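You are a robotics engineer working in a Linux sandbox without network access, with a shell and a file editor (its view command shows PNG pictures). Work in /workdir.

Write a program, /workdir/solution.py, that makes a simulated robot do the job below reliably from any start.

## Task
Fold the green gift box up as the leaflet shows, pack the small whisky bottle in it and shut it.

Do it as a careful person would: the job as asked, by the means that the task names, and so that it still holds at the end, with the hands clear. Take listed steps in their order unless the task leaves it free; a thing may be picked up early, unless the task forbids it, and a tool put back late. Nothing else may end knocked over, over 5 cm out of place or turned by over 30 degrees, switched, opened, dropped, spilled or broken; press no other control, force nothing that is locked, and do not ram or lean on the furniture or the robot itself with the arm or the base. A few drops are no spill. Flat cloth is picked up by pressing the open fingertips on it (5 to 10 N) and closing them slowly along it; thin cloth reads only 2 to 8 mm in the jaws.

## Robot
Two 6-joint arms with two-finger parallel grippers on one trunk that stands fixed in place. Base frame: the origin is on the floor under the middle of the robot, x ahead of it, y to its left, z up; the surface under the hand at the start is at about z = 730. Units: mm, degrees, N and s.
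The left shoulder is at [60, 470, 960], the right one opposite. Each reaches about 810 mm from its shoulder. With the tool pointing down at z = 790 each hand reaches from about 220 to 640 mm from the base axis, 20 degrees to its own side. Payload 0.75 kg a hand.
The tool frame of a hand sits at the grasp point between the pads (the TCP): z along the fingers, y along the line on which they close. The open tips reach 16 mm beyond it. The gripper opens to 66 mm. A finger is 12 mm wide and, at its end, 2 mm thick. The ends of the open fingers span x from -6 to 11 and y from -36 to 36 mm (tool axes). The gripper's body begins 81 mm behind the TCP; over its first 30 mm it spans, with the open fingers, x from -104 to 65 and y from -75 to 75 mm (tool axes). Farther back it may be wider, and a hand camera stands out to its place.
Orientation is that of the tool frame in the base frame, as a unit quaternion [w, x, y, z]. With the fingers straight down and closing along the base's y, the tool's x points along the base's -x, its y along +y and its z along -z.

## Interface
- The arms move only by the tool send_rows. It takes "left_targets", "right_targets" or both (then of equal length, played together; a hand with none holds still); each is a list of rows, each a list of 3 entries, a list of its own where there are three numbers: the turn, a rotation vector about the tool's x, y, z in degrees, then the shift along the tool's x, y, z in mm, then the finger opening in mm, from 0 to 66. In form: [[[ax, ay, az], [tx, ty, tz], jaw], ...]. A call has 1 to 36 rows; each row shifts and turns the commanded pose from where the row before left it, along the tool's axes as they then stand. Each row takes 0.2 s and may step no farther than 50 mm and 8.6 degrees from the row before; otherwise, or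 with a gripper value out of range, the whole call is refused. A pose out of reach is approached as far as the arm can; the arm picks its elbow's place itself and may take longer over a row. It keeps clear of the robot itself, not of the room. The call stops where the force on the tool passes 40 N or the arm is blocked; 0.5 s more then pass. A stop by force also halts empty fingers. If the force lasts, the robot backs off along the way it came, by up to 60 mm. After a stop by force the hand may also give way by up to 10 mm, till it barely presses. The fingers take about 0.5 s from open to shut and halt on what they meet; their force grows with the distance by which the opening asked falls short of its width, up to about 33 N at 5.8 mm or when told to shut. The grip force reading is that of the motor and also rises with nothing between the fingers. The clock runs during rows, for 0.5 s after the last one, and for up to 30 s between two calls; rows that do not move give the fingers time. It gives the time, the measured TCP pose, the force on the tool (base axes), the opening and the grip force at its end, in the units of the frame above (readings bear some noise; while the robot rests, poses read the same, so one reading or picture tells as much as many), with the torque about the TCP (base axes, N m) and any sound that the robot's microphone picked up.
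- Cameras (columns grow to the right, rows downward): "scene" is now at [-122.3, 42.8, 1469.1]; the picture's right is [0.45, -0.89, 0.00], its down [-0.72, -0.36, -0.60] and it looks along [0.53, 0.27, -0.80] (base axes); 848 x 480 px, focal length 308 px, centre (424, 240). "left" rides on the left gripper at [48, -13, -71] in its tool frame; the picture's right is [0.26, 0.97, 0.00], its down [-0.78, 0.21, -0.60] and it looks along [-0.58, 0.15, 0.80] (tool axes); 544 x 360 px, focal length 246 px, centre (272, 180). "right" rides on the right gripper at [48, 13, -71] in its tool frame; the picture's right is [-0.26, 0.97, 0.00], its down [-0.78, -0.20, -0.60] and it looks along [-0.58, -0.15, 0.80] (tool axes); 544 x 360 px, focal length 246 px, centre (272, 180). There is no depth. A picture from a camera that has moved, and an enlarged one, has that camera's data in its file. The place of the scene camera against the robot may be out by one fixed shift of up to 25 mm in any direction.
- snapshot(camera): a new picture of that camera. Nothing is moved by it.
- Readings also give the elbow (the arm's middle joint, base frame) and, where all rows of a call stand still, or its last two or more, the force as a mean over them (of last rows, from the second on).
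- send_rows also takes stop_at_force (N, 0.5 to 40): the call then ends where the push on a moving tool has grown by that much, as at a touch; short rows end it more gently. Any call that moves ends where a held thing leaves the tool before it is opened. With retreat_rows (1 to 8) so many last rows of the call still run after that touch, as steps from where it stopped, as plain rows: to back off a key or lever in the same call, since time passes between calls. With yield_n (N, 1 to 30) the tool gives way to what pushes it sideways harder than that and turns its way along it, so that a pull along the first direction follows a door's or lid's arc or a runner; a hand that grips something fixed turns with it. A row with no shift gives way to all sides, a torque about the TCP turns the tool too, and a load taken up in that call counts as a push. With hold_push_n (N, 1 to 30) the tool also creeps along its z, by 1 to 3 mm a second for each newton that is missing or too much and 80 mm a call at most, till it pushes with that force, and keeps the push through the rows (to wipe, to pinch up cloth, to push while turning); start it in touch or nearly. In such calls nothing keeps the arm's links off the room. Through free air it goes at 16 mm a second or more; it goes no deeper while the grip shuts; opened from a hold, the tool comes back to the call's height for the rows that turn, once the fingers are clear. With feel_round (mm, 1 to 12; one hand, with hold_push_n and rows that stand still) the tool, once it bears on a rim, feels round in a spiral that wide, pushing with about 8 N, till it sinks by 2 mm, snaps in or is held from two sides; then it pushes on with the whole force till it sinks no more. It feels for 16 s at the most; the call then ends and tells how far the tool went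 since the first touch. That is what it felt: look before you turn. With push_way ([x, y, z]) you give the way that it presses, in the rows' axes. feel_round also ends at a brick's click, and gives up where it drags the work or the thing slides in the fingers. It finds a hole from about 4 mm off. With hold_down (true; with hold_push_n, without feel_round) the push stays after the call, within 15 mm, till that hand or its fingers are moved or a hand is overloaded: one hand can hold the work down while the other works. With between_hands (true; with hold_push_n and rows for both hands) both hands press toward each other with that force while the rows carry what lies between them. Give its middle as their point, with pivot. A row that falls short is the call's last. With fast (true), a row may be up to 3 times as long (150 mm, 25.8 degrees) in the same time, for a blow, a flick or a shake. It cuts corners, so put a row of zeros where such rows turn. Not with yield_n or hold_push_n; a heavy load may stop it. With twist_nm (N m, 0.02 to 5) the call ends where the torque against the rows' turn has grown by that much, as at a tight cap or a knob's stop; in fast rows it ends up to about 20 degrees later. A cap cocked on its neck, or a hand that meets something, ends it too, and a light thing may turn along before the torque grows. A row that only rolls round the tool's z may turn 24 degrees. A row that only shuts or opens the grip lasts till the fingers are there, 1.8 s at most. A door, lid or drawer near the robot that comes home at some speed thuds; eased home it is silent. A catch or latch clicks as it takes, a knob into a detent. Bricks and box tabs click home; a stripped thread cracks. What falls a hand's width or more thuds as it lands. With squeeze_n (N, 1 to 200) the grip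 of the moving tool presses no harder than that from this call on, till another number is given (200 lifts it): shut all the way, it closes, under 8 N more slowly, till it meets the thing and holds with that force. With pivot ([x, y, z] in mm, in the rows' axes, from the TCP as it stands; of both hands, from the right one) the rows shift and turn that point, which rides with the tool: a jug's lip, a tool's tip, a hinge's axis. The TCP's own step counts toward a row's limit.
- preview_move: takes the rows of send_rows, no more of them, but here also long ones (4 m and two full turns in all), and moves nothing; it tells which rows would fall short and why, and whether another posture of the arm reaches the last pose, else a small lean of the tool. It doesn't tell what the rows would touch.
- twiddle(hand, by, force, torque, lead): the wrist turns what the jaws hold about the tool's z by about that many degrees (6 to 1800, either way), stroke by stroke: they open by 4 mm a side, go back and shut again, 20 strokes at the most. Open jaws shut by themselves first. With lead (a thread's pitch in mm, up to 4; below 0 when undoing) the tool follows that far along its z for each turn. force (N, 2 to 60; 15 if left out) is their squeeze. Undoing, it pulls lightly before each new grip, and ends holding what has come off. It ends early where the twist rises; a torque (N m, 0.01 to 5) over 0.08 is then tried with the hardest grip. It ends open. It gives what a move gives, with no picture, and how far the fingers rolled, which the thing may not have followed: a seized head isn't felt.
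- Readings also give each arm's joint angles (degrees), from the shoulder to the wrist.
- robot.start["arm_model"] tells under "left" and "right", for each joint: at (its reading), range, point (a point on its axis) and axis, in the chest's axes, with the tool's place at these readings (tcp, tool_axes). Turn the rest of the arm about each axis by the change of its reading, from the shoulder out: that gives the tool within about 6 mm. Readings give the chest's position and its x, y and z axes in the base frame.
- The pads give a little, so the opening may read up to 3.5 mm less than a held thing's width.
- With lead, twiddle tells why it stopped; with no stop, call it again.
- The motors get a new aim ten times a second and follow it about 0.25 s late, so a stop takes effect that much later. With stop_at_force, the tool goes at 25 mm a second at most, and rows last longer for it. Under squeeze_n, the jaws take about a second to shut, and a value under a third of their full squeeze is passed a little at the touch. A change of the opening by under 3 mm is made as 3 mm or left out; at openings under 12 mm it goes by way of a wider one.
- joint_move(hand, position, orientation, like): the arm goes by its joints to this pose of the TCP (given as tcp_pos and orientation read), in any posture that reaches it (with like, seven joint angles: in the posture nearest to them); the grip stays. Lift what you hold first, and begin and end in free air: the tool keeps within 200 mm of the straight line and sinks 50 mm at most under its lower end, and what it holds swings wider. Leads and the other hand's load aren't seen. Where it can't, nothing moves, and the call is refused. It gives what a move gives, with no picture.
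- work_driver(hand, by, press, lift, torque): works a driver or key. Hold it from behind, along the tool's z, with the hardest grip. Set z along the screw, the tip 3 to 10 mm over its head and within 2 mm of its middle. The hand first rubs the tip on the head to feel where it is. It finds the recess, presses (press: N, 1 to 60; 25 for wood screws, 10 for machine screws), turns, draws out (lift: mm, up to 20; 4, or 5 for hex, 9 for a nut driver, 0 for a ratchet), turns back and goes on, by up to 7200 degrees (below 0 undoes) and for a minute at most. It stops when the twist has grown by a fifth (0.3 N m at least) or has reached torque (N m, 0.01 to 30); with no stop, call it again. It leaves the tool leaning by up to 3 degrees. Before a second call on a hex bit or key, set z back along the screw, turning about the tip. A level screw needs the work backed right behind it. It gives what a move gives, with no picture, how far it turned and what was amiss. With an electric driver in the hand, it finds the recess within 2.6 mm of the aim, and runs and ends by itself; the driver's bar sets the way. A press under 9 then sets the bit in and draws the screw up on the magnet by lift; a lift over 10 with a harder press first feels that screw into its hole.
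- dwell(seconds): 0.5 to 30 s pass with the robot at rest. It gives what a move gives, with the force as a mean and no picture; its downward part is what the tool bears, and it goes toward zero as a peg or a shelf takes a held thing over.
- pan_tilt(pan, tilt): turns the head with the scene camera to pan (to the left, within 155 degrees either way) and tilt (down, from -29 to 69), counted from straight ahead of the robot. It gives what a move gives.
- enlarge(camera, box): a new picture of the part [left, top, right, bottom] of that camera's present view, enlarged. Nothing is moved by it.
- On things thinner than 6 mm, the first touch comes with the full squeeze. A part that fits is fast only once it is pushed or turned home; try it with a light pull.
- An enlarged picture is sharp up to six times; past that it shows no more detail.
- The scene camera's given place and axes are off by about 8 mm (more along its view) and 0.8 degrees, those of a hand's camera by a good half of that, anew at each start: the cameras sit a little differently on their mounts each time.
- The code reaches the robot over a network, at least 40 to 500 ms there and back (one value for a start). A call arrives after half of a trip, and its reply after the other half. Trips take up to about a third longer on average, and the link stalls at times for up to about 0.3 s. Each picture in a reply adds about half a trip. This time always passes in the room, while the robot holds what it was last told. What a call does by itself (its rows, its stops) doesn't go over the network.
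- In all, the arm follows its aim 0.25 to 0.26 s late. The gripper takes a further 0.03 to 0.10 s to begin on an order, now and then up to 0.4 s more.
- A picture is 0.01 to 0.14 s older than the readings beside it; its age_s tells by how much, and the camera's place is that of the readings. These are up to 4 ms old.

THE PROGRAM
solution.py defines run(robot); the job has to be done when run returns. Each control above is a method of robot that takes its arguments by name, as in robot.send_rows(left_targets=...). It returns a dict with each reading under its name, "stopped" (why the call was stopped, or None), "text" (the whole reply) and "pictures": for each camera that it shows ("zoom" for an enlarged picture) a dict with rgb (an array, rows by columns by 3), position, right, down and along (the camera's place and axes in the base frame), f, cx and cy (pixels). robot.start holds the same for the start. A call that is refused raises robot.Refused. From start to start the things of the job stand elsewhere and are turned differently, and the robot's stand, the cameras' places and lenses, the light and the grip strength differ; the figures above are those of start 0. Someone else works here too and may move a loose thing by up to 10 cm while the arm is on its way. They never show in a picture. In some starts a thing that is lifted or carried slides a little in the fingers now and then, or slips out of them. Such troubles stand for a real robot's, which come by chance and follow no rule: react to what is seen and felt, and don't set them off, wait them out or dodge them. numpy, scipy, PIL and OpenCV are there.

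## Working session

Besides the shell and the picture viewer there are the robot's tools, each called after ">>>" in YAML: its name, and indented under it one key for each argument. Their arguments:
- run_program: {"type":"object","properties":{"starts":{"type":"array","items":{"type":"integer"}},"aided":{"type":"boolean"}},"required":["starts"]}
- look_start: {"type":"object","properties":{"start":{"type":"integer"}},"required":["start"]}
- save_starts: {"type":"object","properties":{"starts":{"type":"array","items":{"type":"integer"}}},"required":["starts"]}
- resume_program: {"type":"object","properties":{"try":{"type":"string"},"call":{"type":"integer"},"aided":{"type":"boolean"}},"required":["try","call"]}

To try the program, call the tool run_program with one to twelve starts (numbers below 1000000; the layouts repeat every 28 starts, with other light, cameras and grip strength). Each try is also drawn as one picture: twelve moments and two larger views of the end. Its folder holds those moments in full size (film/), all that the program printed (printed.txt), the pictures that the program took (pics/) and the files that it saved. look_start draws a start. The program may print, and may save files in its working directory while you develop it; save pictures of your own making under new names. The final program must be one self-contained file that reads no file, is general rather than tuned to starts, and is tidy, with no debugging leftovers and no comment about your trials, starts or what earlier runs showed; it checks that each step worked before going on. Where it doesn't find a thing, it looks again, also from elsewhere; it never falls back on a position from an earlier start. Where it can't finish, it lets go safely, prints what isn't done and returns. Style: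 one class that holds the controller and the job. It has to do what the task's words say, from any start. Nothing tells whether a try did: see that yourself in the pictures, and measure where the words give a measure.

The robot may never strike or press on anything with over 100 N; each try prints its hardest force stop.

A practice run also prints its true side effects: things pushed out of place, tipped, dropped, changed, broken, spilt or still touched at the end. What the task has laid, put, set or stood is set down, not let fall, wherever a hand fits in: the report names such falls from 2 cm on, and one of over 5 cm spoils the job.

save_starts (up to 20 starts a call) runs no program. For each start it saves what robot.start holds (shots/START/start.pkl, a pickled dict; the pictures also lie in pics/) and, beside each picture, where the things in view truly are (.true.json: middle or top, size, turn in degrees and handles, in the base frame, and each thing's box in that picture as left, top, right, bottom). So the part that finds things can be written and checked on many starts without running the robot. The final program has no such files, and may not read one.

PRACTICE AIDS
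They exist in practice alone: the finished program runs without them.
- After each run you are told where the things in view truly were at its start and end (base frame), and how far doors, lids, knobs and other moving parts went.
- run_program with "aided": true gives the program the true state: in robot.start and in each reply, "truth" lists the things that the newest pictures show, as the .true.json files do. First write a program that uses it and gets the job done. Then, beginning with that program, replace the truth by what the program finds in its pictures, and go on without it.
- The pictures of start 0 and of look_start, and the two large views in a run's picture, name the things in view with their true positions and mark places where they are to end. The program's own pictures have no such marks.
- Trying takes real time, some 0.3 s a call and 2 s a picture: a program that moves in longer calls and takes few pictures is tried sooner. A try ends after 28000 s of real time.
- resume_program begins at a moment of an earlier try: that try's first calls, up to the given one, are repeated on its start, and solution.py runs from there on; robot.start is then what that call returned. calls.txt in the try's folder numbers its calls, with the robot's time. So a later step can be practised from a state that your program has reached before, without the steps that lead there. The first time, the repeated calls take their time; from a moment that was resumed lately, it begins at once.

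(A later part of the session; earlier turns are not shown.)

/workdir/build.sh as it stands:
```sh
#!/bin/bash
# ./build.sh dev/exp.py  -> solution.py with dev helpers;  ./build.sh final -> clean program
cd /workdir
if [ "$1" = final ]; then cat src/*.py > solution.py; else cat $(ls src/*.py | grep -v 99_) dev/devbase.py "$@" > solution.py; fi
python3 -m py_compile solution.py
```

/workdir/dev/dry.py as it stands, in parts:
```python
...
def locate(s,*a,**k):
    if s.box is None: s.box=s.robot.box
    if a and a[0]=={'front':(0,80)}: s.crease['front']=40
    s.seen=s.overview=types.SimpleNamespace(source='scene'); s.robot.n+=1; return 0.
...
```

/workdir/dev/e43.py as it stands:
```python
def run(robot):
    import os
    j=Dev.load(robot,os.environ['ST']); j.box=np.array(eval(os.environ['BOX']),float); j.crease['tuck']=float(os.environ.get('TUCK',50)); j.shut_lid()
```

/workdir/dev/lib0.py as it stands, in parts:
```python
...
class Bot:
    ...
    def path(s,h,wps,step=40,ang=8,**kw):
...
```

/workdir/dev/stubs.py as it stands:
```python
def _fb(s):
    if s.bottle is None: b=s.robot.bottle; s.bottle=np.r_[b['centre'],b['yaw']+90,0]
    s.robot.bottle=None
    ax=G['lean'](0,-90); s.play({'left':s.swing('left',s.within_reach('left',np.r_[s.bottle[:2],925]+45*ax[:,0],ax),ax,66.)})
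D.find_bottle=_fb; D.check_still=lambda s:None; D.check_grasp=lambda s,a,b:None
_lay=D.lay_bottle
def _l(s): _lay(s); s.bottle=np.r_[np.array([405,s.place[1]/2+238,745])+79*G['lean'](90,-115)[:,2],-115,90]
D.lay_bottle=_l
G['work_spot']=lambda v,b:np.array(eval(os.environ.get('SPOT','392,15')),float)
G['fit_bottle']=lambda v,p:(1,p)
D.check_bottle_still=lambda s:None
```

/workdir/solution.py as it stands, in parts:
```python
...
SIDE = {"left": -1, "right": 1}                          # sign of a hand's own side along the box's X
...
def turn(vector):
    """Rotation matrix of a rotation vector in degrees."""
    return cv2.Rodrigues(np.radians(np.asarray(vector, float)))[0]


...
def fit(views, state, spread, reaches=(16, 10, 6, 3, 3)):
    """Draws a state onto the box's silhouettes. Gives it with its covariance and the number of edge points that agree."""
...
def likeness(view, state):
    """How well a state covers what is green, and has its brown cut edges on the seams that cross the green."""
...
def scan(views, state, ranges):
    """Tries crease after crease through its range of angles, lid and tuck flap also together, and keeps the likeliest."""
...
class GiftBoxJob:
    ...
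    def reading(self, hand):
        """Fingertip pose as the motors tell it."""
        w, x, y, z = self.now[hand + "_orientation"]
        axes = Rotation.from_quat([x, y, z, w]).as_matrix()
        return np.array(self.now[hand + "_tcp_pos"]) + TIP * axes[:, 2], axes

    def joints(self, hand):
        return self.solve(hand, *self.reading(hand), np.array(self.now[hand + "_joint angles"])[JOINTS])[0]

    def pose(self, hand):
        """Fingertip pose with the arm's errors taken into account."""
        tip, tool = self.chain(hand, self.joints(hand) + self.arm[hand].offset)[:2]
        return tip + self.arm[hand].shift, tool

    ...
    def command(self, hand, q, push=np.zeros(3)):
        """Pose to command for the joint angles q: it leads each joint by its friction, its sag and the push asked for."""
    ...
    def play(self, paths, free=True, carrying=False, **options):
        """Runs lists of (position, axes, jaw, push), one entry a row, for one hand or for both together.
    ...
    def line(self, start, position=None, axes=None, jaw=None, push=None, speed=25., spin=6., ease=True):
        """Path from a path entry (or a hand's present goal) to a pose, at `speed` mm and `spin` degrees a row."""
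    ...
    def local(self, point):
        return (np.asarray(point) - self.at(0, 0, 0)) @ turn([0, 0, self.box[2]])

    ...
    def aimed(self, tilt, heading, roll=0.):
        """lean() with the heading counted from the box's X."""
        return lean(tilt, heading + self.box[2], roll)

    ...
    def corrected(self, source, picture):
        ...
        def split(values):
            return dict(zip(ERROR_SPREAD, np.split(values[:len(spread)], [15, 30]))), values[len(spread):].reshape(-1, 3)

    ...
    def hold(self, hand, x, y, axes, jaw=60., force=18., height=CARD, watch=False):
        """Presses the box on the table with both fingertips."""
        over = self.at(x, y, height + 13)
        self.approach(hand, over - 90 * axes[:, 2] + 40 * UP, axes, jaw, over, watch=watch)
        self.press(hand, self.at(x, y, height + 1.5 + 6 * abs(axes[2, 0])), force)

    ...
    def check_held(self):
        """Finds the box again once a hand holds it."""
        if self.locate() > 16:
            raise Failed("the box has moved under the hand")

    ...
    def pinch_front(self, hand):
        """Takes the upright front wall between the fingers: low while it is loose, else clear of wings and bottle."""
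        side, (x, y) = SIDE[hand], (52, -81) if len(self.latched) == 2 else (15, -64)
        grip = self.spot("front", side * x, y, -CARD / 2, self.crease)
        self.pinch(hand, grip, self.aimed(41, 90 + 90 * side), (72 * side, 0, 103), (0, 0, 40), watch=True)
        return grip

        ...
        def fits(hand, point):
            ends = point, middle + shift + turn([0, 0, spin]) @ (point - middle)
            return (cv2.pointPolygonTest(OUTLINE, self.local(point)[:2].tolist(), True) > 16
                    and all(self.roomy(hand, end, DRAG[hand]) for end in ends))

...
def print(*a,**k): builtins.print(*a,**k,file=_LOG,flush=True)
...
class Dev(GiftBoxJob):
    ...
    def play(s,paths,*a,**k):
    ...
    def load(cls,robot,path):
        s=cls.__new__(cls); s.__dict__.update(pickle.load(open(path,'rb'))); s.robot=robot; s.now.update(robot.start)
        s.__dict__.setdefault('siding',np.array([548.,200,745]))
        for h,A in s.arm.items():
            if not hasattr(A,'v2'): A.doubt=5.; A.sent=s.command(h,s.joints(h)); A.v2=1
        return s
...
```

View /tmp/m.png

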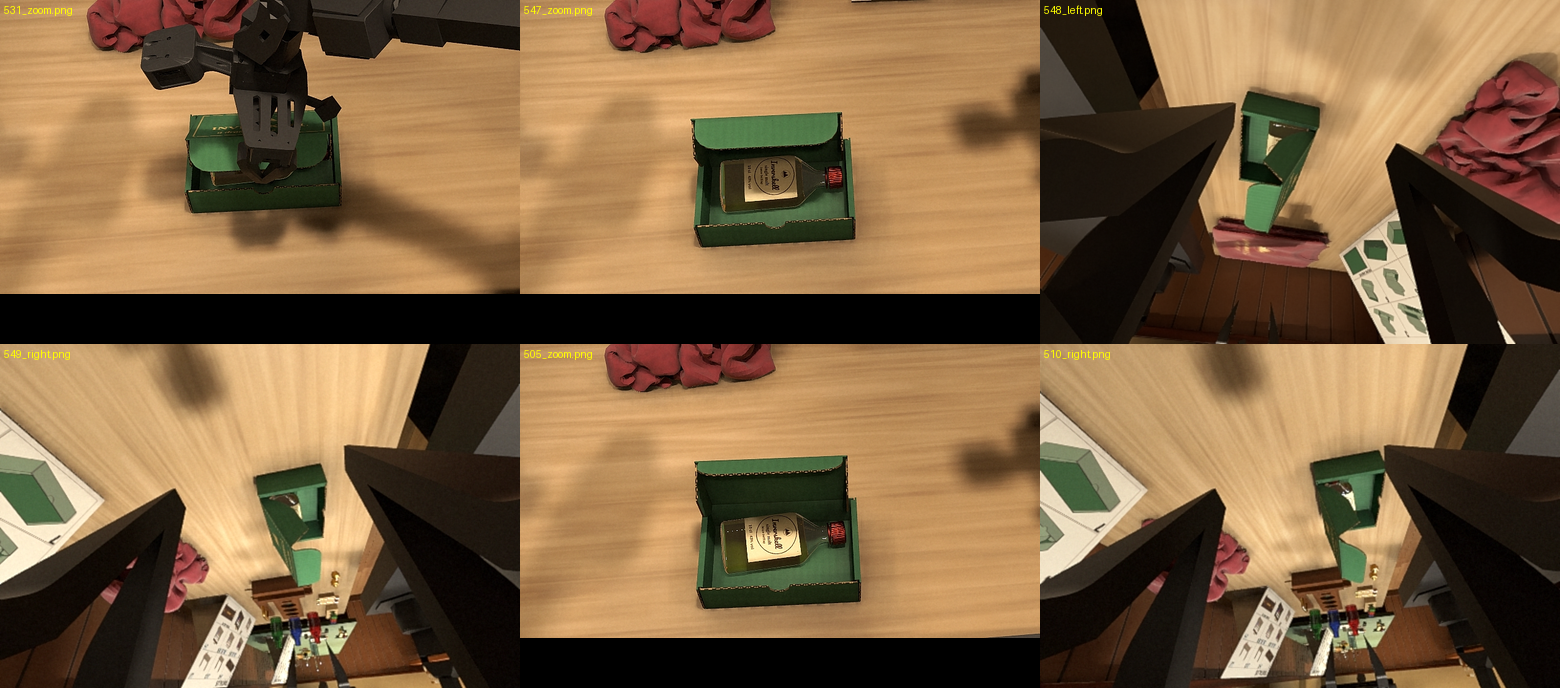

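```bash
cd /workdir && cp -r src bak/src_061 && python3 - <<'E'
import sys; sys.path.insert(0,'dev'); from sub import sub
sub('20','''            state = anywhere if likeness(views[0], anywhere) > likeness(views[0], near) + 400 else near
            state = scan(views, state, ranges)
            state, covariance, agreeing = fit(views, state, np.r_[spread[:6], np.sqrt(spread[6:])], (8, 5, 3, 3))
''','''            fits = [fit(views, scan(views, guess, ranges), np.r_[spread[:6], np.sqrt(spread[6:])], (8, 5, 3, 3))
                    for guess in [near] + [anywhere] * bool(np.abs(anywhere - near)[:3].max() > 2)]
            scores = [sum(likeness(view, state) for view in views) for state, _, _ in fits]
            state, covariance, agreeing = fits[-1] if scores[-1] > scores[0] + 400 else fits[0]
''')
sub('10','''                for hand, arm in self.arm.items():
                    arm.sent, arm.goal, arm.push, arm.doubt = self.reading(hand), self.pose(hand), np.zeros(3), 9.
''','''                holds = {hand: self.line(hand, push=arm.push) for hand, arm in self.arm.items()}
                for hand, arm in self.arm.items():              # a stop leaves both arms commanded to stay where they are
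                    arm.goal, arm.push, arm.way, arm.doubt = self.pose(hand), np.zeros(3), np.zeros(6), 9.
                    arm.sent = self.command(hand, self.joints(hand))
''','''                return self.play({hand: path[rest:] or path[-1:] for hand, path in paths.items()}, False, **options)
''','''                return self.play({hand: path[rest:] or path[-1:] for hand, path in {**holds, **paths}.items()}, False, **options)
''')
sub('30','''(52, -81) if len''','''(44, -84) if len''',
'''        grip = self.local(self.pinch_front(hand))
        self.box = np.r_[self.place, -90]
        axes = self.aimed(41, 90 + 90 * SIDE[hand])
''','''        self.pinch_front(hand)
        self.locate()
        grip, axes = self.local(self.arm[hand].goal[0]), turn([0, 0, -90 - self.box[2]]) @ self.arm[hand].goal[1]
        self.box = np.r_[self.place, -90]
''')
sub('60','''        self.crease["lid"] = 54
        self.check_held()
        self.hold("left", -10, 59, self.aimed(34, -19, 180), jaw=0., force=10., height=0.)
''','''        self.crease["lid"] = 52
        self.check_held()
        self.hold("left", -10, 63, self.aimed(34, -21, 180), jaw=0., force=10., height=0.)          # a stop behind the box
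        self.check_held()
        self.crease["lid"] = 22                                     # where it springs back to, unless it is shut
''','213 + 2 * off','213 + 1.2 * off',
'np.linspace((56, rest, 0, 9), (58, rest, 0, 2), 4)','np.linspace((58, rest, 0, 14), (59, rest, 0, 2), 5)','np.linspace((58, rest, 0, 0), (62','np.linspace((59, rest, 0, 0), (62')
E
cat > dev/loc.py <<'E'
# loc.py run_dir state box lid tuck pics... : offline locate
import sys,os,json,types,numpy as np,time,builtins
from PIL import Image
d=os.path.abspath(sys.argv[1]); os.chdir('/tmp/dry'); G={}; exec(open('/workdir/solution.py').read(),G)
j=G['Dev'].load(types.SimpleNamespace(start={}),f'{d}/state_{sys.argv[2]}.pkl')
def pic(n):
    c=json.load(open(f'{d}/pics/{n}.json')); c['rgb']=np.array(Image.open(f'{d}/pics/{n}.png').convert('RGB')); return c
V={('scene' if 'zoom' in n else n.split('_')[1]):pic(n) for n in sys.argv[6:]}
j.look=lambda s,*a,**k:j.corrected(s,V[s])
j.box=np.array(eval(sys.argv[3]),float); j.crease.update(lid=float(sys.argv[4]),tuck=float(sys.argv[5]))
t=time.time(); G['GiftBoxJob'].locate(j,{n:G['SWEEP'][n] for n in('lid','tuck')},G['HANDS']); print(j.box,j.crease['lid'],j.crease['tuck'],time.time()-t)
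E
./build.sh dev/e43.py; cat runs/061_start36/pics/547_zoom.json | head -c 400; echo
for l in 54 22 90; do python3 dev/loc.py runs/061_start36 end 392.4,20.4,-91.6 $l 49 547_zoom 548_left 549_right; done
export ST=/workdir/runs/060_start31/state_449.pkl
for b in 388,0,-90 402,-14,-97 402,26,-95 ; do echo -n "$b "; TUCK=46 BOX=$b GAP=0 LIM=45 python3 dev/dry.py -q $ST | cut -c22-; done
```

```text
{"position": [-114.9, -8.1, 1466.5], "right": [-0.0875, -0.9962, 0.0], "down": [-0.8163, 0.0717, -0.5731], "along": [0.5709, -0.0502, -0.8195], "f": 1289.9, "cx": 566.6, "cy": 249.1, "age_s": 0.037}
[387.8  26.8 -91.1] 92.5317188662489 4.213474336241598 6.557796001434326
[352.7  30.  -91.4] 17.599661015672105 67.93260725590771 20.60036873817444
[352.7  30.1 -91.4] 17.72845023096803 68.45041113227481 29.290237188339233
388,0,-90 l ok calls 15 time 43 {'box right': (-3, 'shut_lid', 11), 'box left': (-3, 'shut_lid', 9), 'hands': (33, 'shut_lid', 9), 'table left': (40, 'shut_lid', 13), 'plate right': (29, 'shut_lid', 10)}
402,-14,-97 rt31/state_449.pkl FAILED the left hand cannot reach [467.  -9. 750.] 4 {'box right': (18, 'shut_lid', 2)}
402,26,-95 l ok calls 15 time 43 {'box right': (-3, 'shut_lid', 11), 'box left': (-3, 'shut_lid', 9), 'hands': (33, 'shut_lid', 9), 'table left': (40, 'shut_lid', 13), 'fore left': (41, 'shut_lid', 9), 'plate right': (41, 'shut_lid', 10)}
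```

```bash
cd /workdir && wc -l src/* && cat src/60_lid.py src/70_job.py src/99_run.py
```

```text
  128 src/00_head.py
  233 src/05_vision.py
  266 src/10_motion.py
  149 src/20_looks.py
  151 src/30_hands.py
   96 src/35_bottle.py
   91 src/40_walls.py
   81 src/50_sides.py
   91 src/60_lid.py
   94 src/70_job.py
    4 src/99_run.py
 1384 total

    # ---------------------------------------------------------------- lid

    def on_lid(self, x, along, out, angle):
        """Point `along` mm from the lid's crease and `out` mm off its outer face."""
        return self.spot("lid", x, 93 + along, out, {"back": self.crease["back"], "lid": angle})

    def fold_wing(self, hand, holder, gap):
        """Folds a wing in while the other hand holds the lid upright and presses the box on the table through it."""
        side, upright = SIDE[hand], 90 - self.crease["back"]
        grip, axes = self.on_lid(side * 28, 86, -CARD / 2, self.crease["lid"]), self.aimed(35, 90 - side * 90)
        self.pinch(holder, grip, axes, (-side * 55, 0, 78), watch=True)
        self.go(holder, self.on_lid(side * 28, 86, -CARD / 2, upright), push=-12 * UP, speed=5.)
        self.crease["lid"] = upright
        self.check_held()
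        sweep = [(26, -12), (26, -1), (26, 7), (23, 15), (18, 21), (11, 26), (3, 27), (-5, 26), (-14, 21)]
        self.fold_flap(hand, self.on_lid(side * 72.6, 58, -CARD / 2, upright), self.way(side, 0, 0), self.way(0, -1, 0),
                       self.aimed(62, 90 + 90 * side), sweep, gap, force=1.5, speed=4.)
        self.crease[f"{hand} wing"] = 87
        self.withdraw(hand, (side * 25, 0, 8), (side * 40, 0, 30))
        self.go(holder, push=-UP)
        self.release(holder, (-side * 20, 0, 30), (-side * 40, 0, 45))

    def fold_tuck(self, peak, back):
        """Takes the tuck flap by its edge, bends it forward to `peak` and the lid back, so that the bottle can go in."""
        def place(lid, tuck, force=0.):
            point = self.spot("tuck", 28, 218, -CARD / 2, {"back": self.crease["back"], "lid": lid, "tuck": tuck})
            axes = turn(self.way(lid + tuck, 0, 0)) @ self.aimed(np.interp(lid + tuck, [0, 28], [27, 5]), 180)
            return point, axes, 0., force * unit(self.at(28, 51, 20) - point)

        hand, begin = "right", (self.crease["lid"], self.crease["tuck"], 0)
        self.pinch("left", self.at(-78.4, -8, 26), self.aimed(48, 90), (-30, -50, 75), (0, -20, 35), watch=True)
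        self.check_held()
        grip, axes = place(*begin)[:2]
        self.pinch(hand, grip, axes, self.local(grip - 60 * axes[:, 2]) - self.local(grip))
        stages = [(begin[0] + 4, 22, 1), (-15, 60, 2.5), (-45, peak - 10, 3.5), (back, peak, 3.5)]
        stages = [begin] + [stage for stage in stages if stage[1] > begin[1] + 8]
        self.play({hand: [place(*entry) for a, b in zip(stages, stages[1:]) for entry in np.linspace(a, b, 7)[1:]]}, free=False)
        rest = .47 * back, .54 * peak, 0
        self.play({hand: [place(*entry) for entry in np.linspace(stages[-1], rest, 9)[1:]]}, free=False)
        self.crease.update(lid=rest[0], tuck=rest[1])
        self.release(hand, (3, -10, 22), (20, -25, 30))
        self.release("left", (0, -20, 35), (-40, -30, 40))

    def shut_lid(self):
        """Swings the lid down under one finger while the other steers the tuck flap in behind the front wall."""
        def swinging(lid, off=0.):
            """Path entry with the rear finger behind the lid's top; it rubs downward, which keeps the box from sliding."""
            axes, below = self.aimed(np.interp(lid, [-15, 45], [28, 12]), 180), np.interp(lid, [-25, 30, 54], [10, 19, 21.3])
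            tip = self.on_lid(0, 99.3, 1 + off, lid) - below * self.way(*turn([max(lid, 0), 0, 0]) @ UP)
            return tip + self.way(0, -32, 0), axes, 64., self.way(0, -1, -1) * max(lid, 0) / 80

        def steering(lid, tuck, force=0., off=0.):
            """Path entry with one fingertip on the lid and the other on the tuck flap."""
            angles = {"back": self.crease["back"], "lid": lid, "tuck": tuck}
            upper, lower = self.on_lid(0, 78, 1, lid), self.spot("tuck", 0, 213 + 1.2 * off, 1.5 + off, angles)
            across = self.local(upper) - self.local(lower)
            tilt = np.degrees(np.arctan2(across[2], across[1]))
            axes = turn(self.way(tilt, 0, 0)) @ self.aimed(np.interp(tilt, [-10, 20], [12, 0]), 180)
            push = self.way(*fold(angles)["tuck"][0][:, 2]) * force - np.interp(lid, [57, 70], [1, 3]) * UP
            return (upper + lower) / 2, axes, np.linalg.norm(across) - 1.5, push

        hand, rest = "right", self.crease["tuck"]
        start, axes, jaw, _ = swinging(self.crease["lid"], 8)
        self.approach(hand, start - 80 * axes[:, 2], axes, jaw, start, watch=True)
        self.play({hand: [swinging(lid) for lid in np.linspace(self.crease["lid"], 54, 16)]}, free=False)
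        self.check_followed(hand, "the lid does not come down")
        self.crease["lid"] = 52
        self.check_held()
        self.hold("left", -10, 63, self.aimed(34, -21, 180), jaw=0., force=10., height=0.)          # a stop behind the box
        self.check_held()
        self.crease["lid"] = 22                                     # where it springs back to, unless it is shut
        entries = np.r_[np.linspace((58, rest, 0, 14), (59, rest, 0, 2), 5), np.linspace((59, rest, 0, 0), (62, 112, 1.5, 0), 12)]
        path = self.line(hand, *steering(*entries[0]), speed=4., spin=3.)
        self.play({hand: path + [steering(*entry) for entry in entries]}, free=False)
        self.check_followed(hand, "the tuck flap does not fold")
        self.play({hand: [steering(lid, np.interp(lid, [68, 78], [112, 104]), 1.5) for lid in range(63, 79, 2)]}, free=False)
        self.check_followed(hand, "the tuck flap does not go in")
        self.bear(hand, -UP, within=3.)
        _, axes, jaw, push = self.line(hand, push=self.arm[hand].push)[-1]
        tilt, path = np.degrees(np.arccos(-axes[2, 2])), []
        for f, lid in zip(np.r_[np.linspace(.1, 1, 10), 1, 1, 1, 1], np.r_[np.linspace(77, 83, 10), 86, 89, 91, 92]):
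            across = turn([tilt * (1 - f), 0, 0])                   # the front finger rolls off as the rear one presses home
            position = self.on_lid(0, 78 + 8 * f, 1, lid) - self.way(*across[:, 1]) * (jaw + 10 * f) / 2
            path.append((position, turn(self.way(tilt * (1 - f), 0, 0)) @ self.aimed(0, 180), jaw + 10 * f,
                         push * max(1 - 2 * f, 0) + min(2 * f, 1) * (push[2] - (lid - 77) / 5) * UP))
        self.play({hand: path}, free=False)
        self.bear(hand, -UP, within=1.)
        self.crease.update(lid=90, tuck=90)
        self.withdraw(hand, (0, -8, 35), (0, -20, 40))
        self.withdraw("left", (-12, 15, 25), (-30, 10, 50))

    # ---------------------------------------------------------------- the job

    def ensure(self, what, step, look, done, tries=4):
        """Repeats a step, which is told the number of the attempt, until a look afterwards shows it done."""
        for attempt in range(tries):
            if done():
                break
            try:
                step(attempt)
            except (Failed, self.robot.Refused) as trouble:
                print(f"{what}: {trouble}")
                self.let_go()
            look()
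        if not done():
            raise Failed(f"{what} did not come right")

    def bring(self, wanted, step, also=(), tries=4):
        """Repeats a step until the creases in `wanted` rest within their ranges; those in `also` are measured with them."""
        def in_place(attempt):
            self.square_up()
            step(attempt)

        ranges = {name: SWEEP[name.split()[-1]] for name in (*wanted, *also)}
        self.ensure(" and ".join(wanted), in_place, lambda: self.locate(ranges, HANDS),
                    lambda: all(low <= self.crease[name] <= high for name, (low, high) in wanted.items()), tries)

    def prepare(self):
        """Measures the robot, lays the bottle by and slides the blank to where both hands can work on it."""
        self.call("pan_tilt", pan=-5, tilt=55)
        self.stand_aside(*HANDS)
        self.locate()
        self.calibrate(190)
        self.find_bottle()
        self.place = work_spot(self.overview, self.bottle)
        self.siding = np.array([550, max(self.place[1] + 228, 150), TABLE + 15])
        self.lay_by()
        self.stand_aside("left")
        self.locate()
        self.square_up(7.)
        self.stand_aside(*HANDS)
        self.locate()
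        self.calibrate(110)

    def raise_walls(self):
        self.bring({"front": SQUARE}, lambda n: self.fold_front(min(165 + 2 * n, 170)), ["left front ear", "right front ear"], tries=7)
        self.bring({"back": (28, 110)}, lambda _: self.lift_back(), ["lid", "front"])
        self.bring({"back": (90, 106)}, lambda n: self.bend_back(171 + 2 * n), ["lid", "front", "left back ear", "right back ear"])

    def fold_all_ears(self):
        self.place = np.array([EASY_PLACE[0], self.place[1]])
        for hand, holder in HANDS[::-1], HANDS:
            self.bring({f"{hand} {wall} ear": SQUARE for wall in ("front", "back")},
                       lambda n: self.fold_ears(hand, holder, 10. - 2 * n), ["front", "back"])

    def roll_sides(self):
        for hand, holder in HANDS[::-1], HANDS:
            names = [f"{hand} {name}" for name in ("outer", "top", "inner")]
            self.ensure(f"the {hand} side wall", lambda _: self.roll_side(hand, holder),
                        lambda: self.locate({name: SWEEP[name.split()[-1]] for name in names}, HANDS),
                        lambda: hand in self.latched and self.crease[names[0]] > 78)
            self.crease.update(dict.fromkeys(names + [f"{hand} front ear", f"{hand} back ear", "front", "back"], 90))

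    def fold_lid_flaps(self):
        self.place[1] = min(EASY_PLACE[1], EASY_PLACE[1] + self.place[1] / 4)
        self.locate({"lid": SWEEP["lid"]}, HANDS)
        for hand, holder in HANDS[::-1], HANDS:
            self.bring({f"{hand} wing": (84, 104)}, lambda n: self.fold_wing(hand, holder, 4.5 - n), ["lid"])
        self.bring({"lid": (-55, -22), "tuck": (42, 80)}, lambda n: self.fold_tuck(106 + 4 * n, -70))

    def pack(self):
        def look():
            self.locate()
            match, self.bottle = fit_bottle([self.seen], np.r_[self.at(0, 0, 15 + CARD), self.bottle[3], 90])
            self.packed = match > BOTTLE_SEEN and (np.abs(self.local(self.bottle[:3])[:2]) < [9, 22]).all()

        self.ensure("packing the bottle", lambda _: self.pack_bottle(), look, lambda: self.packed)

    def shut(self):
        self.place[1] = max(self.place[1], 0)
        self.bring({"lid": (82, 100)}, lambda _: self.shut_lid(), ["tuck"])

    def run(self):
        steps = {"make room": self.prepare, "raise the front and back walls": self.raise_walls,
                 "fold the ears in": self.fold_all_ears, "roll the side walls in": self.roll_sides,
                 "fold the wings and the tuck flap": self.fold_lid_flaps, "pack the bottle": self.pack, "shut the lid": self.shut}
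        try:
            for name in list(steps):
                steps[name]()
                del steps[name]
            print("The box is folded, packed and shut.")
        except (Failed, self.robot.Refused) as trouble:
            print(f"Stopped: {trouble}. Not done: {', '.join(steps)}.")
            self.let_go()


def run(robot):
    GiftBoxJob(robot).run()
```

```bash
cd /workdir && cat src/00_head.py src/10_motion.py
```

```text
"""Folds the green roll-end gift box, lays the whisky bottle in it and shuts the lid.

Lengths are in mm, angles in degrees. The box frame has its origin in the middle of the box's floor at table height,
X along the long side, Y toward the lid and Z up. A hand's pose is that of the point between its fingertips.
"""
import re
from contextlib import suppress
from itertools import product
from types import SimpleNamespace

import cv2
import numpy as np
from scipy.optimize import least_squares, minimize
from scipy.spatial.transform import Rotation

HANDS = ("left", "right")
SIDE = {"left": -1, "right": 1}                          # sign of a hand's own side along the box's X
UP = np.array([0., 0., 1.])
TABLE = 730.
CARD = 1.6
EASY_PLACE = (388., 12.)                                 # where both hands reach all round the box
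TIP = 16.                                                # the fingertips reach this far beyond the TCP
HULL = np.array([(0, 0, 0), (-104, 0, -112), (65, 0, -85)] + [(x, y, -97) for x in (-32, 32) for y in (-75, 75)])
JOINTS = [0, 1, 3, 4, 5, 6]                              # entries of a joint reading that move
FRICTION = np.array([.3, 1.4, .41, .12, .09, .3])        # degrees that a joint trails; the shoulder's lift per m of lever
SAG = np.array([0., 2.67, 1.23, 0., 1.6, 0.])            # degrees that a joint sags per m of the hand's lever
GIVE = np.array([.8, .216, .25, 3., 1.5, 5.])            # degrees that a joint yields per N m

# How far the readings may be out: an arm's six joints, its camera's place and turn, its base; the scene camera's.
ERROR_SPREAD = {**dict.fromkeys(HANDS, np.array([2, .5, .5, 4, 2.5, 2.5, 4, 4, 4, .4, .4, .4, 3, 3, 2])),
                "scene": np.array([16, 16, 16, .6, .6, .6])}
WOOD = np.array([-.2, .37])                              # usual log(green / red) and log(green / blue) of the table
EDGE_NOISE = 1.5                                         # pixels
BOTTLE_SEEN = .06                                        # least product of the whisky's and the cap's match
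GRID = 3.
GROUND = np.stack(np.meshgrid(np.arange(150, 820, GRID), np.arange(-510, 511, GRID), [TABLE], indexing="ij"), -1)[:, :, 0]

# Rough outline of the flat blank.
OUTLINE = np.array([(0, -81), (11, -92), (100, -90), (124, -75), (124, -48), (167, -45), (167, 45), (124, 48), (124, 75),
                    (100, 90), (78, 94), (105, 135), (105, 175), (68, 190), (65, 216), (46, 228)])
OUTLINE = np.float32([*OUTLINE, *OUTLINE[::-1] * [-1, 1]])

# Panels of the blank: the panel that each hangs on, the middle of its crease, and its outline when flat.
PANELS = {
    "floor": (None, (0, 0), [(80.8, -51), (80.8, 51)]),
    "front": ("floor", (0, -51), [(0, -81.4), (7.8, -84.6), (11, -92.4), (78.4, -92.4), (78.4, -51)]),
    "back": ("floor", (0, 51), [(78.4, 51), (78.4, 93)]),
    "lid": ("back", (0, 93), [(72.6, 93), (72.6, 192.3)]),
    "tuck": ("lid", (0, 192.3), [(67.8, 192.3), (67.8, 206), (65.5, 216), (57, 225.5), (46, 228.7)])}
PANELS = {name: (parent, crease, half + [(-x, y) for x, y in half[::-1] if x])
          for name, (parent, crease, half) in PANELS.items()}
PANELS.update({
    f"{hand} {name}": (parent.format(hand), (side * crease[0], crease[1]), [(side * x, y) for x, y in outline[::side]])
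    for hand, side in SIDE.items() for name, (parent, crease, outline) in {
        "front ear": ("front", (78.4, -72.5), [(78.4, -91), (100.5, -89.5), (124.5, -75), (124.5, -56), (121, -52.5),
                                               (78.4, -52.5)]),
        "back ear": ("back", (78.4, 72.5), [(78.4, 52.5), (121, 52.5), (124.5, 56), (124.5, 75), (100.5, 89.5),
                                            (78.4, 91)]),
        "outer": ("floor", (80.8, 0), [(80.8, -51), (122.8, -51), (122.8, 51), (80.8, 51)]),
        "top": ("{} outer", (122.8, 0), [(122.8, -48.5), (127.7, -48.2), (127.7, 48.2), (122.8, 48.5)]),
        "inner": ("{} top", (127.7, 0), [(127.7, -48.2), (167, -45.5), (167, 45.5), (127.7, 48.2)]),
        "wing": ("lid", (72.6, 142), [(72.6, 95), (81, 98), (90.5, 108), (105.3, 135.5), (105.3, 175.5),
                                      (72.6, 187)])}.items()})
CREASES = list(PANELS)[1:]
SQUARE = (80, 104)                                       # a crease that rests between these angles counts as folded
SWEEP = {"front": (0, 120), "back": (0, 120), "ear": (-60, 110), "outer": (0, 100), "top": (0, 100), "inner": (0, 100),
         "wing": (-20, 96), "lid": (-60, 95), "tuck": (-10, 110)}

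# The whisky and the cap, as rings round the bottle's middle: x through its thickness, y across its width, z to the cap.
RING = np.array([(np.cos(a), np.sin(a)) for a in np.radians(np.arange(7.5, 360, 15))])
WHISKY = np.array([(*point, z) for z, half in ((-63, (12.5, 27)), (12, (12.5, 27)), (22, (12, 22)))
                   for point in np.sign(RING) * np.abs(RING) ** .55 * half])
CAP = np.array([(*point, z) for z in (47.5, 66) for point in 12 * RING])


class Failed(Exception):
    """A step could not be done."""


def unit(v):
    v = np.asarray(v, float)
    return v / np.maximum(np.linalg.norm(v, axis=-1, keepdims=True), 1e-9)


def turn(vector):
    """Rotation matrix of a rotation vector in degrees."""
    return cv2.Rodrigues(np.radians(np.asarray(vector, float)))[0]


def turn_of(matrix):
    """Rotation vector in degrees of a rotation matrix."""
    return np.degrees(Rotation.from_matrix(matrix).as_rotvec())


def nearest_rotation(matrix):
    u, _, vt = np.linalg.svd(matrix)
    return u @ vt


def cross(a, b):
    return a[..., [1, 2, 0]] * b[..., [2, 0, 1]] - a[..., [2, 0, 1]] * b[..., [1, 2, 0]]


def lean(tilt, heading, roll=0.):
    """Tool axes with the fingers `tilt` off straight down toward `heading`; at roll 0 the hand camera is underneath."""
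    return turn([0, 0, heading]) @ turn([0, 180 - tilt, 0]) @ turn([0, 0, roll])


DRAG = {hand: lean(25, 85 * side) for hand, side in SIDE.items()}      # tool axes for sliding the blank


def wrap(angle, period=360.):
    return (angle + period / 2) % period - period / 2


def fold(angles):
    """Turn and shift that take each panel from the flat blank to its place at these crease angles."""
    places = {}
    for name, (parent, (x, y), _) in PANELS.items():
        rot, shift = places.get(parent, (np.eye(3), np.zeros(3)))
        if parent:
            crease, outward = np.array([x, y, CARD / 2]), np.array([np.sign(x), 0 if x else np.sign(y), 0])
            bend = turn(cross(outward, UP) * angles.get(name, 0.))
            rot, shift = rot @ bend, shift + rot @ (crease - bend @ crease)
        places[name] = rot, shift
    return places


class GiftBoxJob:
    """Controller for the two arms and the steps of the job."""

    def __init__(self, robot):
        self.robot = robot
        self.now = dict(robot.start)
        self.arm = {hand: self.new_arm(hand, robot.start["arm_model"][hand]) for hand in HANDS}
        for hand, arm in self.arm.items():
            arm.sent = self.reading(hand)
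            arm.q = self.joints(hand)
            arm.goal = self.pose(hand)
            view, (tip, tool) = view_of(robot.start["pictures"][hand]), arm.sent
            arm.lens = (view.position - tip) @ tool, tool.T @ view.axes
        self.errors = {source: np.zeros(len(spread)) for source, spread in ERROR_SPREAD.items()}
        self.sightings = []
        self.box = self.bottle = self.place = self.siding = self.overview = self.seen = None
        self.crease = dict.fromkeys(CREASES, 0.)
        self.clicks, self.latched, self.packed = 0, set(), False

    # ---------------------------------------------------------------- kinematics

    def new_arm(self, hand, model):
        chest = np.array(self.now["chest position"], float)
        axes = nearest_rotation(np.array(model["tool_axes"]).T)
        return SimpleNamespace(
            zero=np.array(model["at"])[JOINTS], limits=np.array(model["range"])[JOINTS],
            points=np.array(model["point"])[JOINTS] + chest, axes=unit(np.array(model["axis"])[JOINTS]),
            tip=np.array(model["tcp"]) + chest + TIP * axes[:, 2], tool=axes,
            offset=np.zeros(6), shift=np.zeros(3), way=np.zeros(6), doubt=2.,
            jaw=float(self.now[hand + "_grip_width"]), push=np.zeros(3))

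    def chain(self, hand, q):
        """Fingertip, tool axes, and the joints' points and axes at the joint angles q."""
        arm = self.arm[hand]
        rot, shift, points, axes = np.eye(3), np.zeros(3), np.empty((6, 3)), np.empty((6, 3))
        for j in range(6):
            points[j], axes[j] = rot @ arm.points[j] + shift, rot @ arm.axes[j]
            rot = rot @ turn(arm.axes[j] * (q[j] - arm.zero[j]))
            shift = points[j] - rot @ arm.points[j]
        return rot @ arm.tip + shift, rot @ arm.tool, points, axes

    def solve(self, hand, position, axes, q):
        """Joint angles near q that reach a pose, and the miss in mm."""
        low, high = self.arm[hand].limits.T
        for _ in range(50):
            tip, tool, points, spins = self.chain(hand, q)
            miss = np.r_[position - tip, 200 * cv2.Rodrigues(axes @ tool.T)[0].ravel()]
            if np.abs(miss).max() < .03:
                break
            jacobian = np.c_[cross(spins, tip - points), 200 * spins].T
            step = np.degrees(np.linalg.solve(jacobian.T @ jacobian + 16 * np.eye(6), jacobian.T @ miss))
            q = np.clip(q + step / max(1, np.abs(step).max() / 20), low, high)
        return q, np.abs(miss).max()

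    def posture(self, hand, position, axes):
        """Joint angles that reach a pose with the elbow up and the wrist bent forward, or None."""
        arm, side = self.arm[hand], SIDE[hand]
        wrist = position - 216 * axes[:, 2] - arm.points[1]
        bend = np.degrees(np.arccos(min(np.linalg.norm(wrist) / 606, .98)))
        sink = np.degrees(np.arctan2(-wrist[2], np.hypot(*wrist[:2])))
        q = np.array([side * np.degrees(np.arctan2(wrist[1], wrist[0])), 78.8 + sink - bend, 11.2 + 2 * bend, 0, 0, 0])
        along = axes[:, 2] @ self.chain(hand, q)[1]
        q[3:5] = np.degrees([side * np.arctan2(along[1], along[0]), np.arccos(np.clip(along[2], -1, 1))])
        q[5] = side * turn_of(self.chain(hand, q)[1].T @ axes)[2]
        q, miss = self.solve(hand, position, axes, np.clip(q, *arm.limits.T))
        return q if miss < 1 and (np.abs(q[[3, 5]]) < 172).all() else None

    def roomy(self, hand, position, axes):
        """Whether a pose can be reached with some play left in every joint."""
        q, arm = self.posture(hand, position, axes), self.arm[hand]
        return (q is not None and (q > arm.limits[:, 0] + 3).all() and (q < arm.limits[:, 1] - 3).all() and abs(q[4]) > 12
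                and np.linalg.norm(position - 216 * axes[:, 2] - arm.points[1]) < 588)

    def within_reach(self, hand, position, axes):
        """The position, drawn toward the middle of the hand's range as far as is needed; None if that does not help."""
        places = np.linspace(position, [370, -150 * SIDE[hand], position[2]], 11)
        return next((place for place in places if place[0] > 300 and self.roomy(hand, place, axes)), None)

    def reading(self, hand):
        """Fingertip pose as the motors tell it."""
        w, x, y, z = self.now[hand + "_orientation"]
        axes = Rotation.from_quat([x, y, z, w]).as_matrix()
        return np.array(self.now[hand + "_tcp_pos"]) + TIP * axes[:, 2], axes

    def joints(self, hand):
        return self.solve(hand, *self.reading(hand), np.array(self.now[hand + "_joint angles"])[JOINTS])[0]

    def pose(self, hand):
        """Fingertip pose with the arm's errors taken into account."""
        tip, tool = self.chain(hand, self.joints(hand) + self.arm[hand].offset)[:2]
        return tip + self.arm[hand].shift, tool

    # ---------------------------------------------------------------- motion

    def call(self, control, **arguments):
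        reply = getattr(self.robot, control)(**arguments)
        self.now.update(reply)
        self.clicks += bool(re.search(r"heard:.*click", reply["text"]))
        return reply

    def command(self, hand, q, push=np.zeros(3)):
        """Pose to command for the joint angles q: it leads each joint by its friction, its sag and the push asked for."""
        arm = self.arm[hand]
        tip, tool, points, spins = self.chain(hand, q)
        levers = cross(spins, tip - 100 * tool[:, 2] - points)[:, 2] / 1000
        lead = arm.way * FRICTION * [1, abs(levers[1]), 1, 1, 1, 1] + SAG * levers
        lead += GIVE * (cross(spins, tip - points) @ push) / 1000
        return self.chain(hand, np.clip(q + lead, *(arm.limits + [.3, -.3]).T))[:2]

    def learn(self, hand):
        """The robot does not tell the pose that it was last commanded; where a free hand has come to rest shows it."""
        arm = self.arm[hand]
        (sent, sent_axes), (seen, seen_axes) = arm.sent, self.command(hand, self.joints(hand))
        gap = np.linalg.norm(seen - sent) + 1e-6
        if gap > 9 and seen[2] > TABLE + 190:                  # up there nothing can be holding the hand back
            arm.doubt = 9.
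        gain = arm.doubt / (arm.doubt + 1) * min(1, (2 + 5 * arm.doubt) / gap)
        arm.sent = sent + gain * (seen - sent), turn(gain * turn_of(seen_axes @ sent_axes.T)) @ sent_axes
        arm.doubt = (1 - gain) * arm.doubt + .08

    def row(self, hand, position, axes, jaw, push):
        """Rows that bring a hand to a pose."""
        arm = self.arm[hand]
        q, miss = self.solve(hand, position - arm.shift, axes, arm.q + arm.offset)
        if miss > 5:
            raise Failed(f"the {hand} hand cannot reach {np.round(position)}")
        q = q - arm.offset
        moves = np.abs(q - arm.q) > .04
        arm.way = np.where(moves, np.sign(q - arm.q), arm.way)
        arm.q = np.where(moves, q, arm.q)
        (aim, aim_axes), (sent, sent_axes) = self.command(hand, q, push), arm.sent
        shift = aim - TIP * aim_axes[:, 2] - (sent - TIP * sent_axes[:, 2])
        spin = turn_of(sent_axes.T @ aim_axes)
        count = int(max(np.linalg.norm(shift) // 49.5, np.linalg.norm(spin) // 8.5)) + 1
        arm.sent, arm.goal, arm.jaw, arm.push = (aim, aim_axes), (position, axes), jaw, push
        return [[(spin / count).tolist(), ((sent_axes @ turn(spin * k / count)).T @ shift / count).tolist(), float(jaw)]
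                for k in range(count)]

    def rows(self, paths):
        """Rows of equal number for the hands' paths, and for each row the number of its path entry."""
        rows, entries = {hand: [] for hand in paths}, []
        before = {hand: SimpleNamespace(**vars(self.arm[hand])) for hand in paths}
        for k in range(max(map(len, paths.values()))):
            for hand, path in paths.items():
                try:
                    rows[hand] += self.row(hand, *path[k]) if k < len(path) else []
                except Failed:
                    self.arm.update(before)
                    raise
            entries += [k] * (max(map(len, rows.values())) - len(entries))
            for hand, own in rows.items():
                own += [[[0, 0, 0], [0, 0, 0], self.arm[hand].jaw]] * (len(entries) - len(own))
        return rows, entries

    def play(self, paths, free=True, carrying=False, **options):
        """Runs lists of (position, axes, jaw, push), one entry a row, for one hand or for both together.

        A `free` hand ends touching nothing."""
        for hand in paths:
            if not self.arm[hand].push.any():
                self.arm[hand].q = self.joints(hand)
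        rows, entries = self.rows(paths)
        for k in range(0, len(entries), 36):
            targets = {hand + "_targets": own[k:k + 36] for hand, own in rows.items()}
            stopped = self.call("send_rows", **targets, **options)["stopped"]
            for hand in re.findall(r"(left|right) hand out of reach", self.now["text"]):
                self.arm[hand].doubt = 9.
            if stopped:
                holds = {hand: self.line(hand, push=arm.push) for hand, arm in self.arm.items()}
                for hand, arm in self.arm.items():              # a stop leaves both arms commanded to stay where they are
                    arm.goal, arm.push, arm.way, arm.doubt = self.pose(hand), np.zeros(3), np.zeros(6), 9.
                    arm.sent = self.command(hand, self.joints(hand))
                number = re.search(r"row (\d+)", stopped)
                if carrying or not number or "left the tool" not in stopped:
                    raise Failed(stopped)
                rest = entries[min(k + int(number[1]), len(entries) - 1)]      # card has snapped out of a pinch: go on
                return self.play({hand: path[rest:] or path[-1:] for hand, path in {**holds, **paths}.items()}, False, **options)
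        for hand in paths:
            if free and not carrying and not self.arm[hand].push.any():
                self.learn(hand)

    def line(self, start, position=None, axes=None, jaw=None, push=None, speed=25., spin=6., ease=True):
        """Path from a path entry (or a hand's present goal) to a pose, at `speed` mm and `spin` degrees a row."""
        if isinstance(start, str):
            arm = self.arm[start]
            start = (*arm.goal, arm.jaw, arm.push)
        old, old_axes, old_jaw, old_push = start
        new = old if position is None else np.asarray(position, float)
        rotation = np.zeros(3) if axes is None else turn_of(old_axes.T @ axes)
        push = np.zeros(3) if push is None else np.asarray(push, float)
        rows = max(np.linalg.norm(new - old) / speed, np.linalg.norm(rotation) / spin,
                   np.linalg.norm(push - old_push) / 4, 1)
        parts = np.linspace(0, 1, int(np.ceil(rows)) + 1)[1:]
        if ease and np.linalg.norm(new - old) * parts[0] > 6:
            parts = np.r_[parts[:-1], 1 - .45 * parts[0], 1 - .15 * parts[0], 1]
        return [(old + f * (new - old), old_axes @ turn(f * rotation), old_jaw if jaw is None else jaw,
                 old_push + f * (push - old_push)) for f in parts]

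    def swing(self, hand, position, axes, jaw=None):
        """Path through free air along which the joints turn evenly, so that the wrist never meets its stops."""
        arm = self.arm[hand]
        begin, end = self.joints(hand) + arm.offset, self.posture(hand, position, axes)
        if end is None:
            raise Failed(f"the {hand} hand cannot reach {np.round(position)}")
        count = int(max(np.abs(end - begin).max() / 7, np.linalg.norm(position - arm.goal[0]) / 35)) + 1
        parts = np.r_[np.arange(1, count) / count, 1 - .45 / count, 1 - .15 / count, 1]
        path, first, last = [], arm.goal[0][2] + (HULL @ arm.goal[1][2]).min(), position[2] + (HULL @ axes[2]).min()
        for f in parts:
            tip, tool = self.chain(hand, begin + f * (end - begin))[:2]
            tip[2] = max(tip[2], first + f * (last - first) - (HULL @ tool[2]).min())
            path.append((tip, tool, arm.jaw if jaw is None else jaw, np.zeros(3)))
        return path

    def route(self, hand, *legs):
        """Path through several legs, each a dict of the arguments of line()."""
        path = []
        for k, leg in enumerate(legs):
            path += self.line(path[-1] if path else hand, **{"ease": k == len(legs) - 1, **leg})
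        return path

    def go(self, hand, position=None, axes=None, jaw=None, free=True, **how):
        self.play({hand: self.line(hand, position, axes, jaw, **how)}, free)

    def miss(self, hand):
        return self.pose(hand)[0] - self.arm[hand].goal[0]

    def compliance(self, hand):
        """How far a hand yields to a force, in mm per N."""
        arm = self.arm[hand]
        tip, _, points, spins = self.chain(hand, arm.q + arm.offset)
        levers = cross(spins, tip - points)
        return levers.T * np.radians(GIVE) @ levers / 1000

    def effort(self, hand):
        """Force with which a hand bears on what it touches, from the push asked for and from how far it falls short."""
        return self.arm[hand].push - np.linalg.solve(self.compliance(hand), self.miss(hand))

    def settle(self, *hands, within=1.2):
        """Corrects free hands until they stand on their goals."""
        for _ in range(4):
            off = [hand for hand in hands if np.linalg.norm(self.miss(hand)) > within]
            if not off:
                return
            self.play({hand: self.line(hand) for hand in off})

    # ---------------------------------------------------------------- box frame

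    def at(self, x, y, z):
        """Point of the box frame in the base frame."""
        return self.way(x, y, z) + [self.box[0], self.box[1], TABLE]

    def local(self, point):
        return (np.asarray(point) - self.at(0, 0, 0)) @ turn([0, 0, self.box[2]])

    def way(self, x, y, z):
        """Direction of the box frame in the base frame."""
        return turn([0, 0, self.box[2]]) @ [x, y, z]

    def spot(self, panel, x, y, out, angles):
        """Base-frame place of the flat blank's point (x, y), `out` mm off the panel's outer face, at these angles."""
        rot, shift = fold(angles)[panel]
        return self.at(*(rot @ [x, y, -out] + shift))

    def aimed(self, tilt, heading, roll=0.):
        """lean() with the heading counted from the box's X."""
        return lean(tilt, heading + self.box[2], roll)
```

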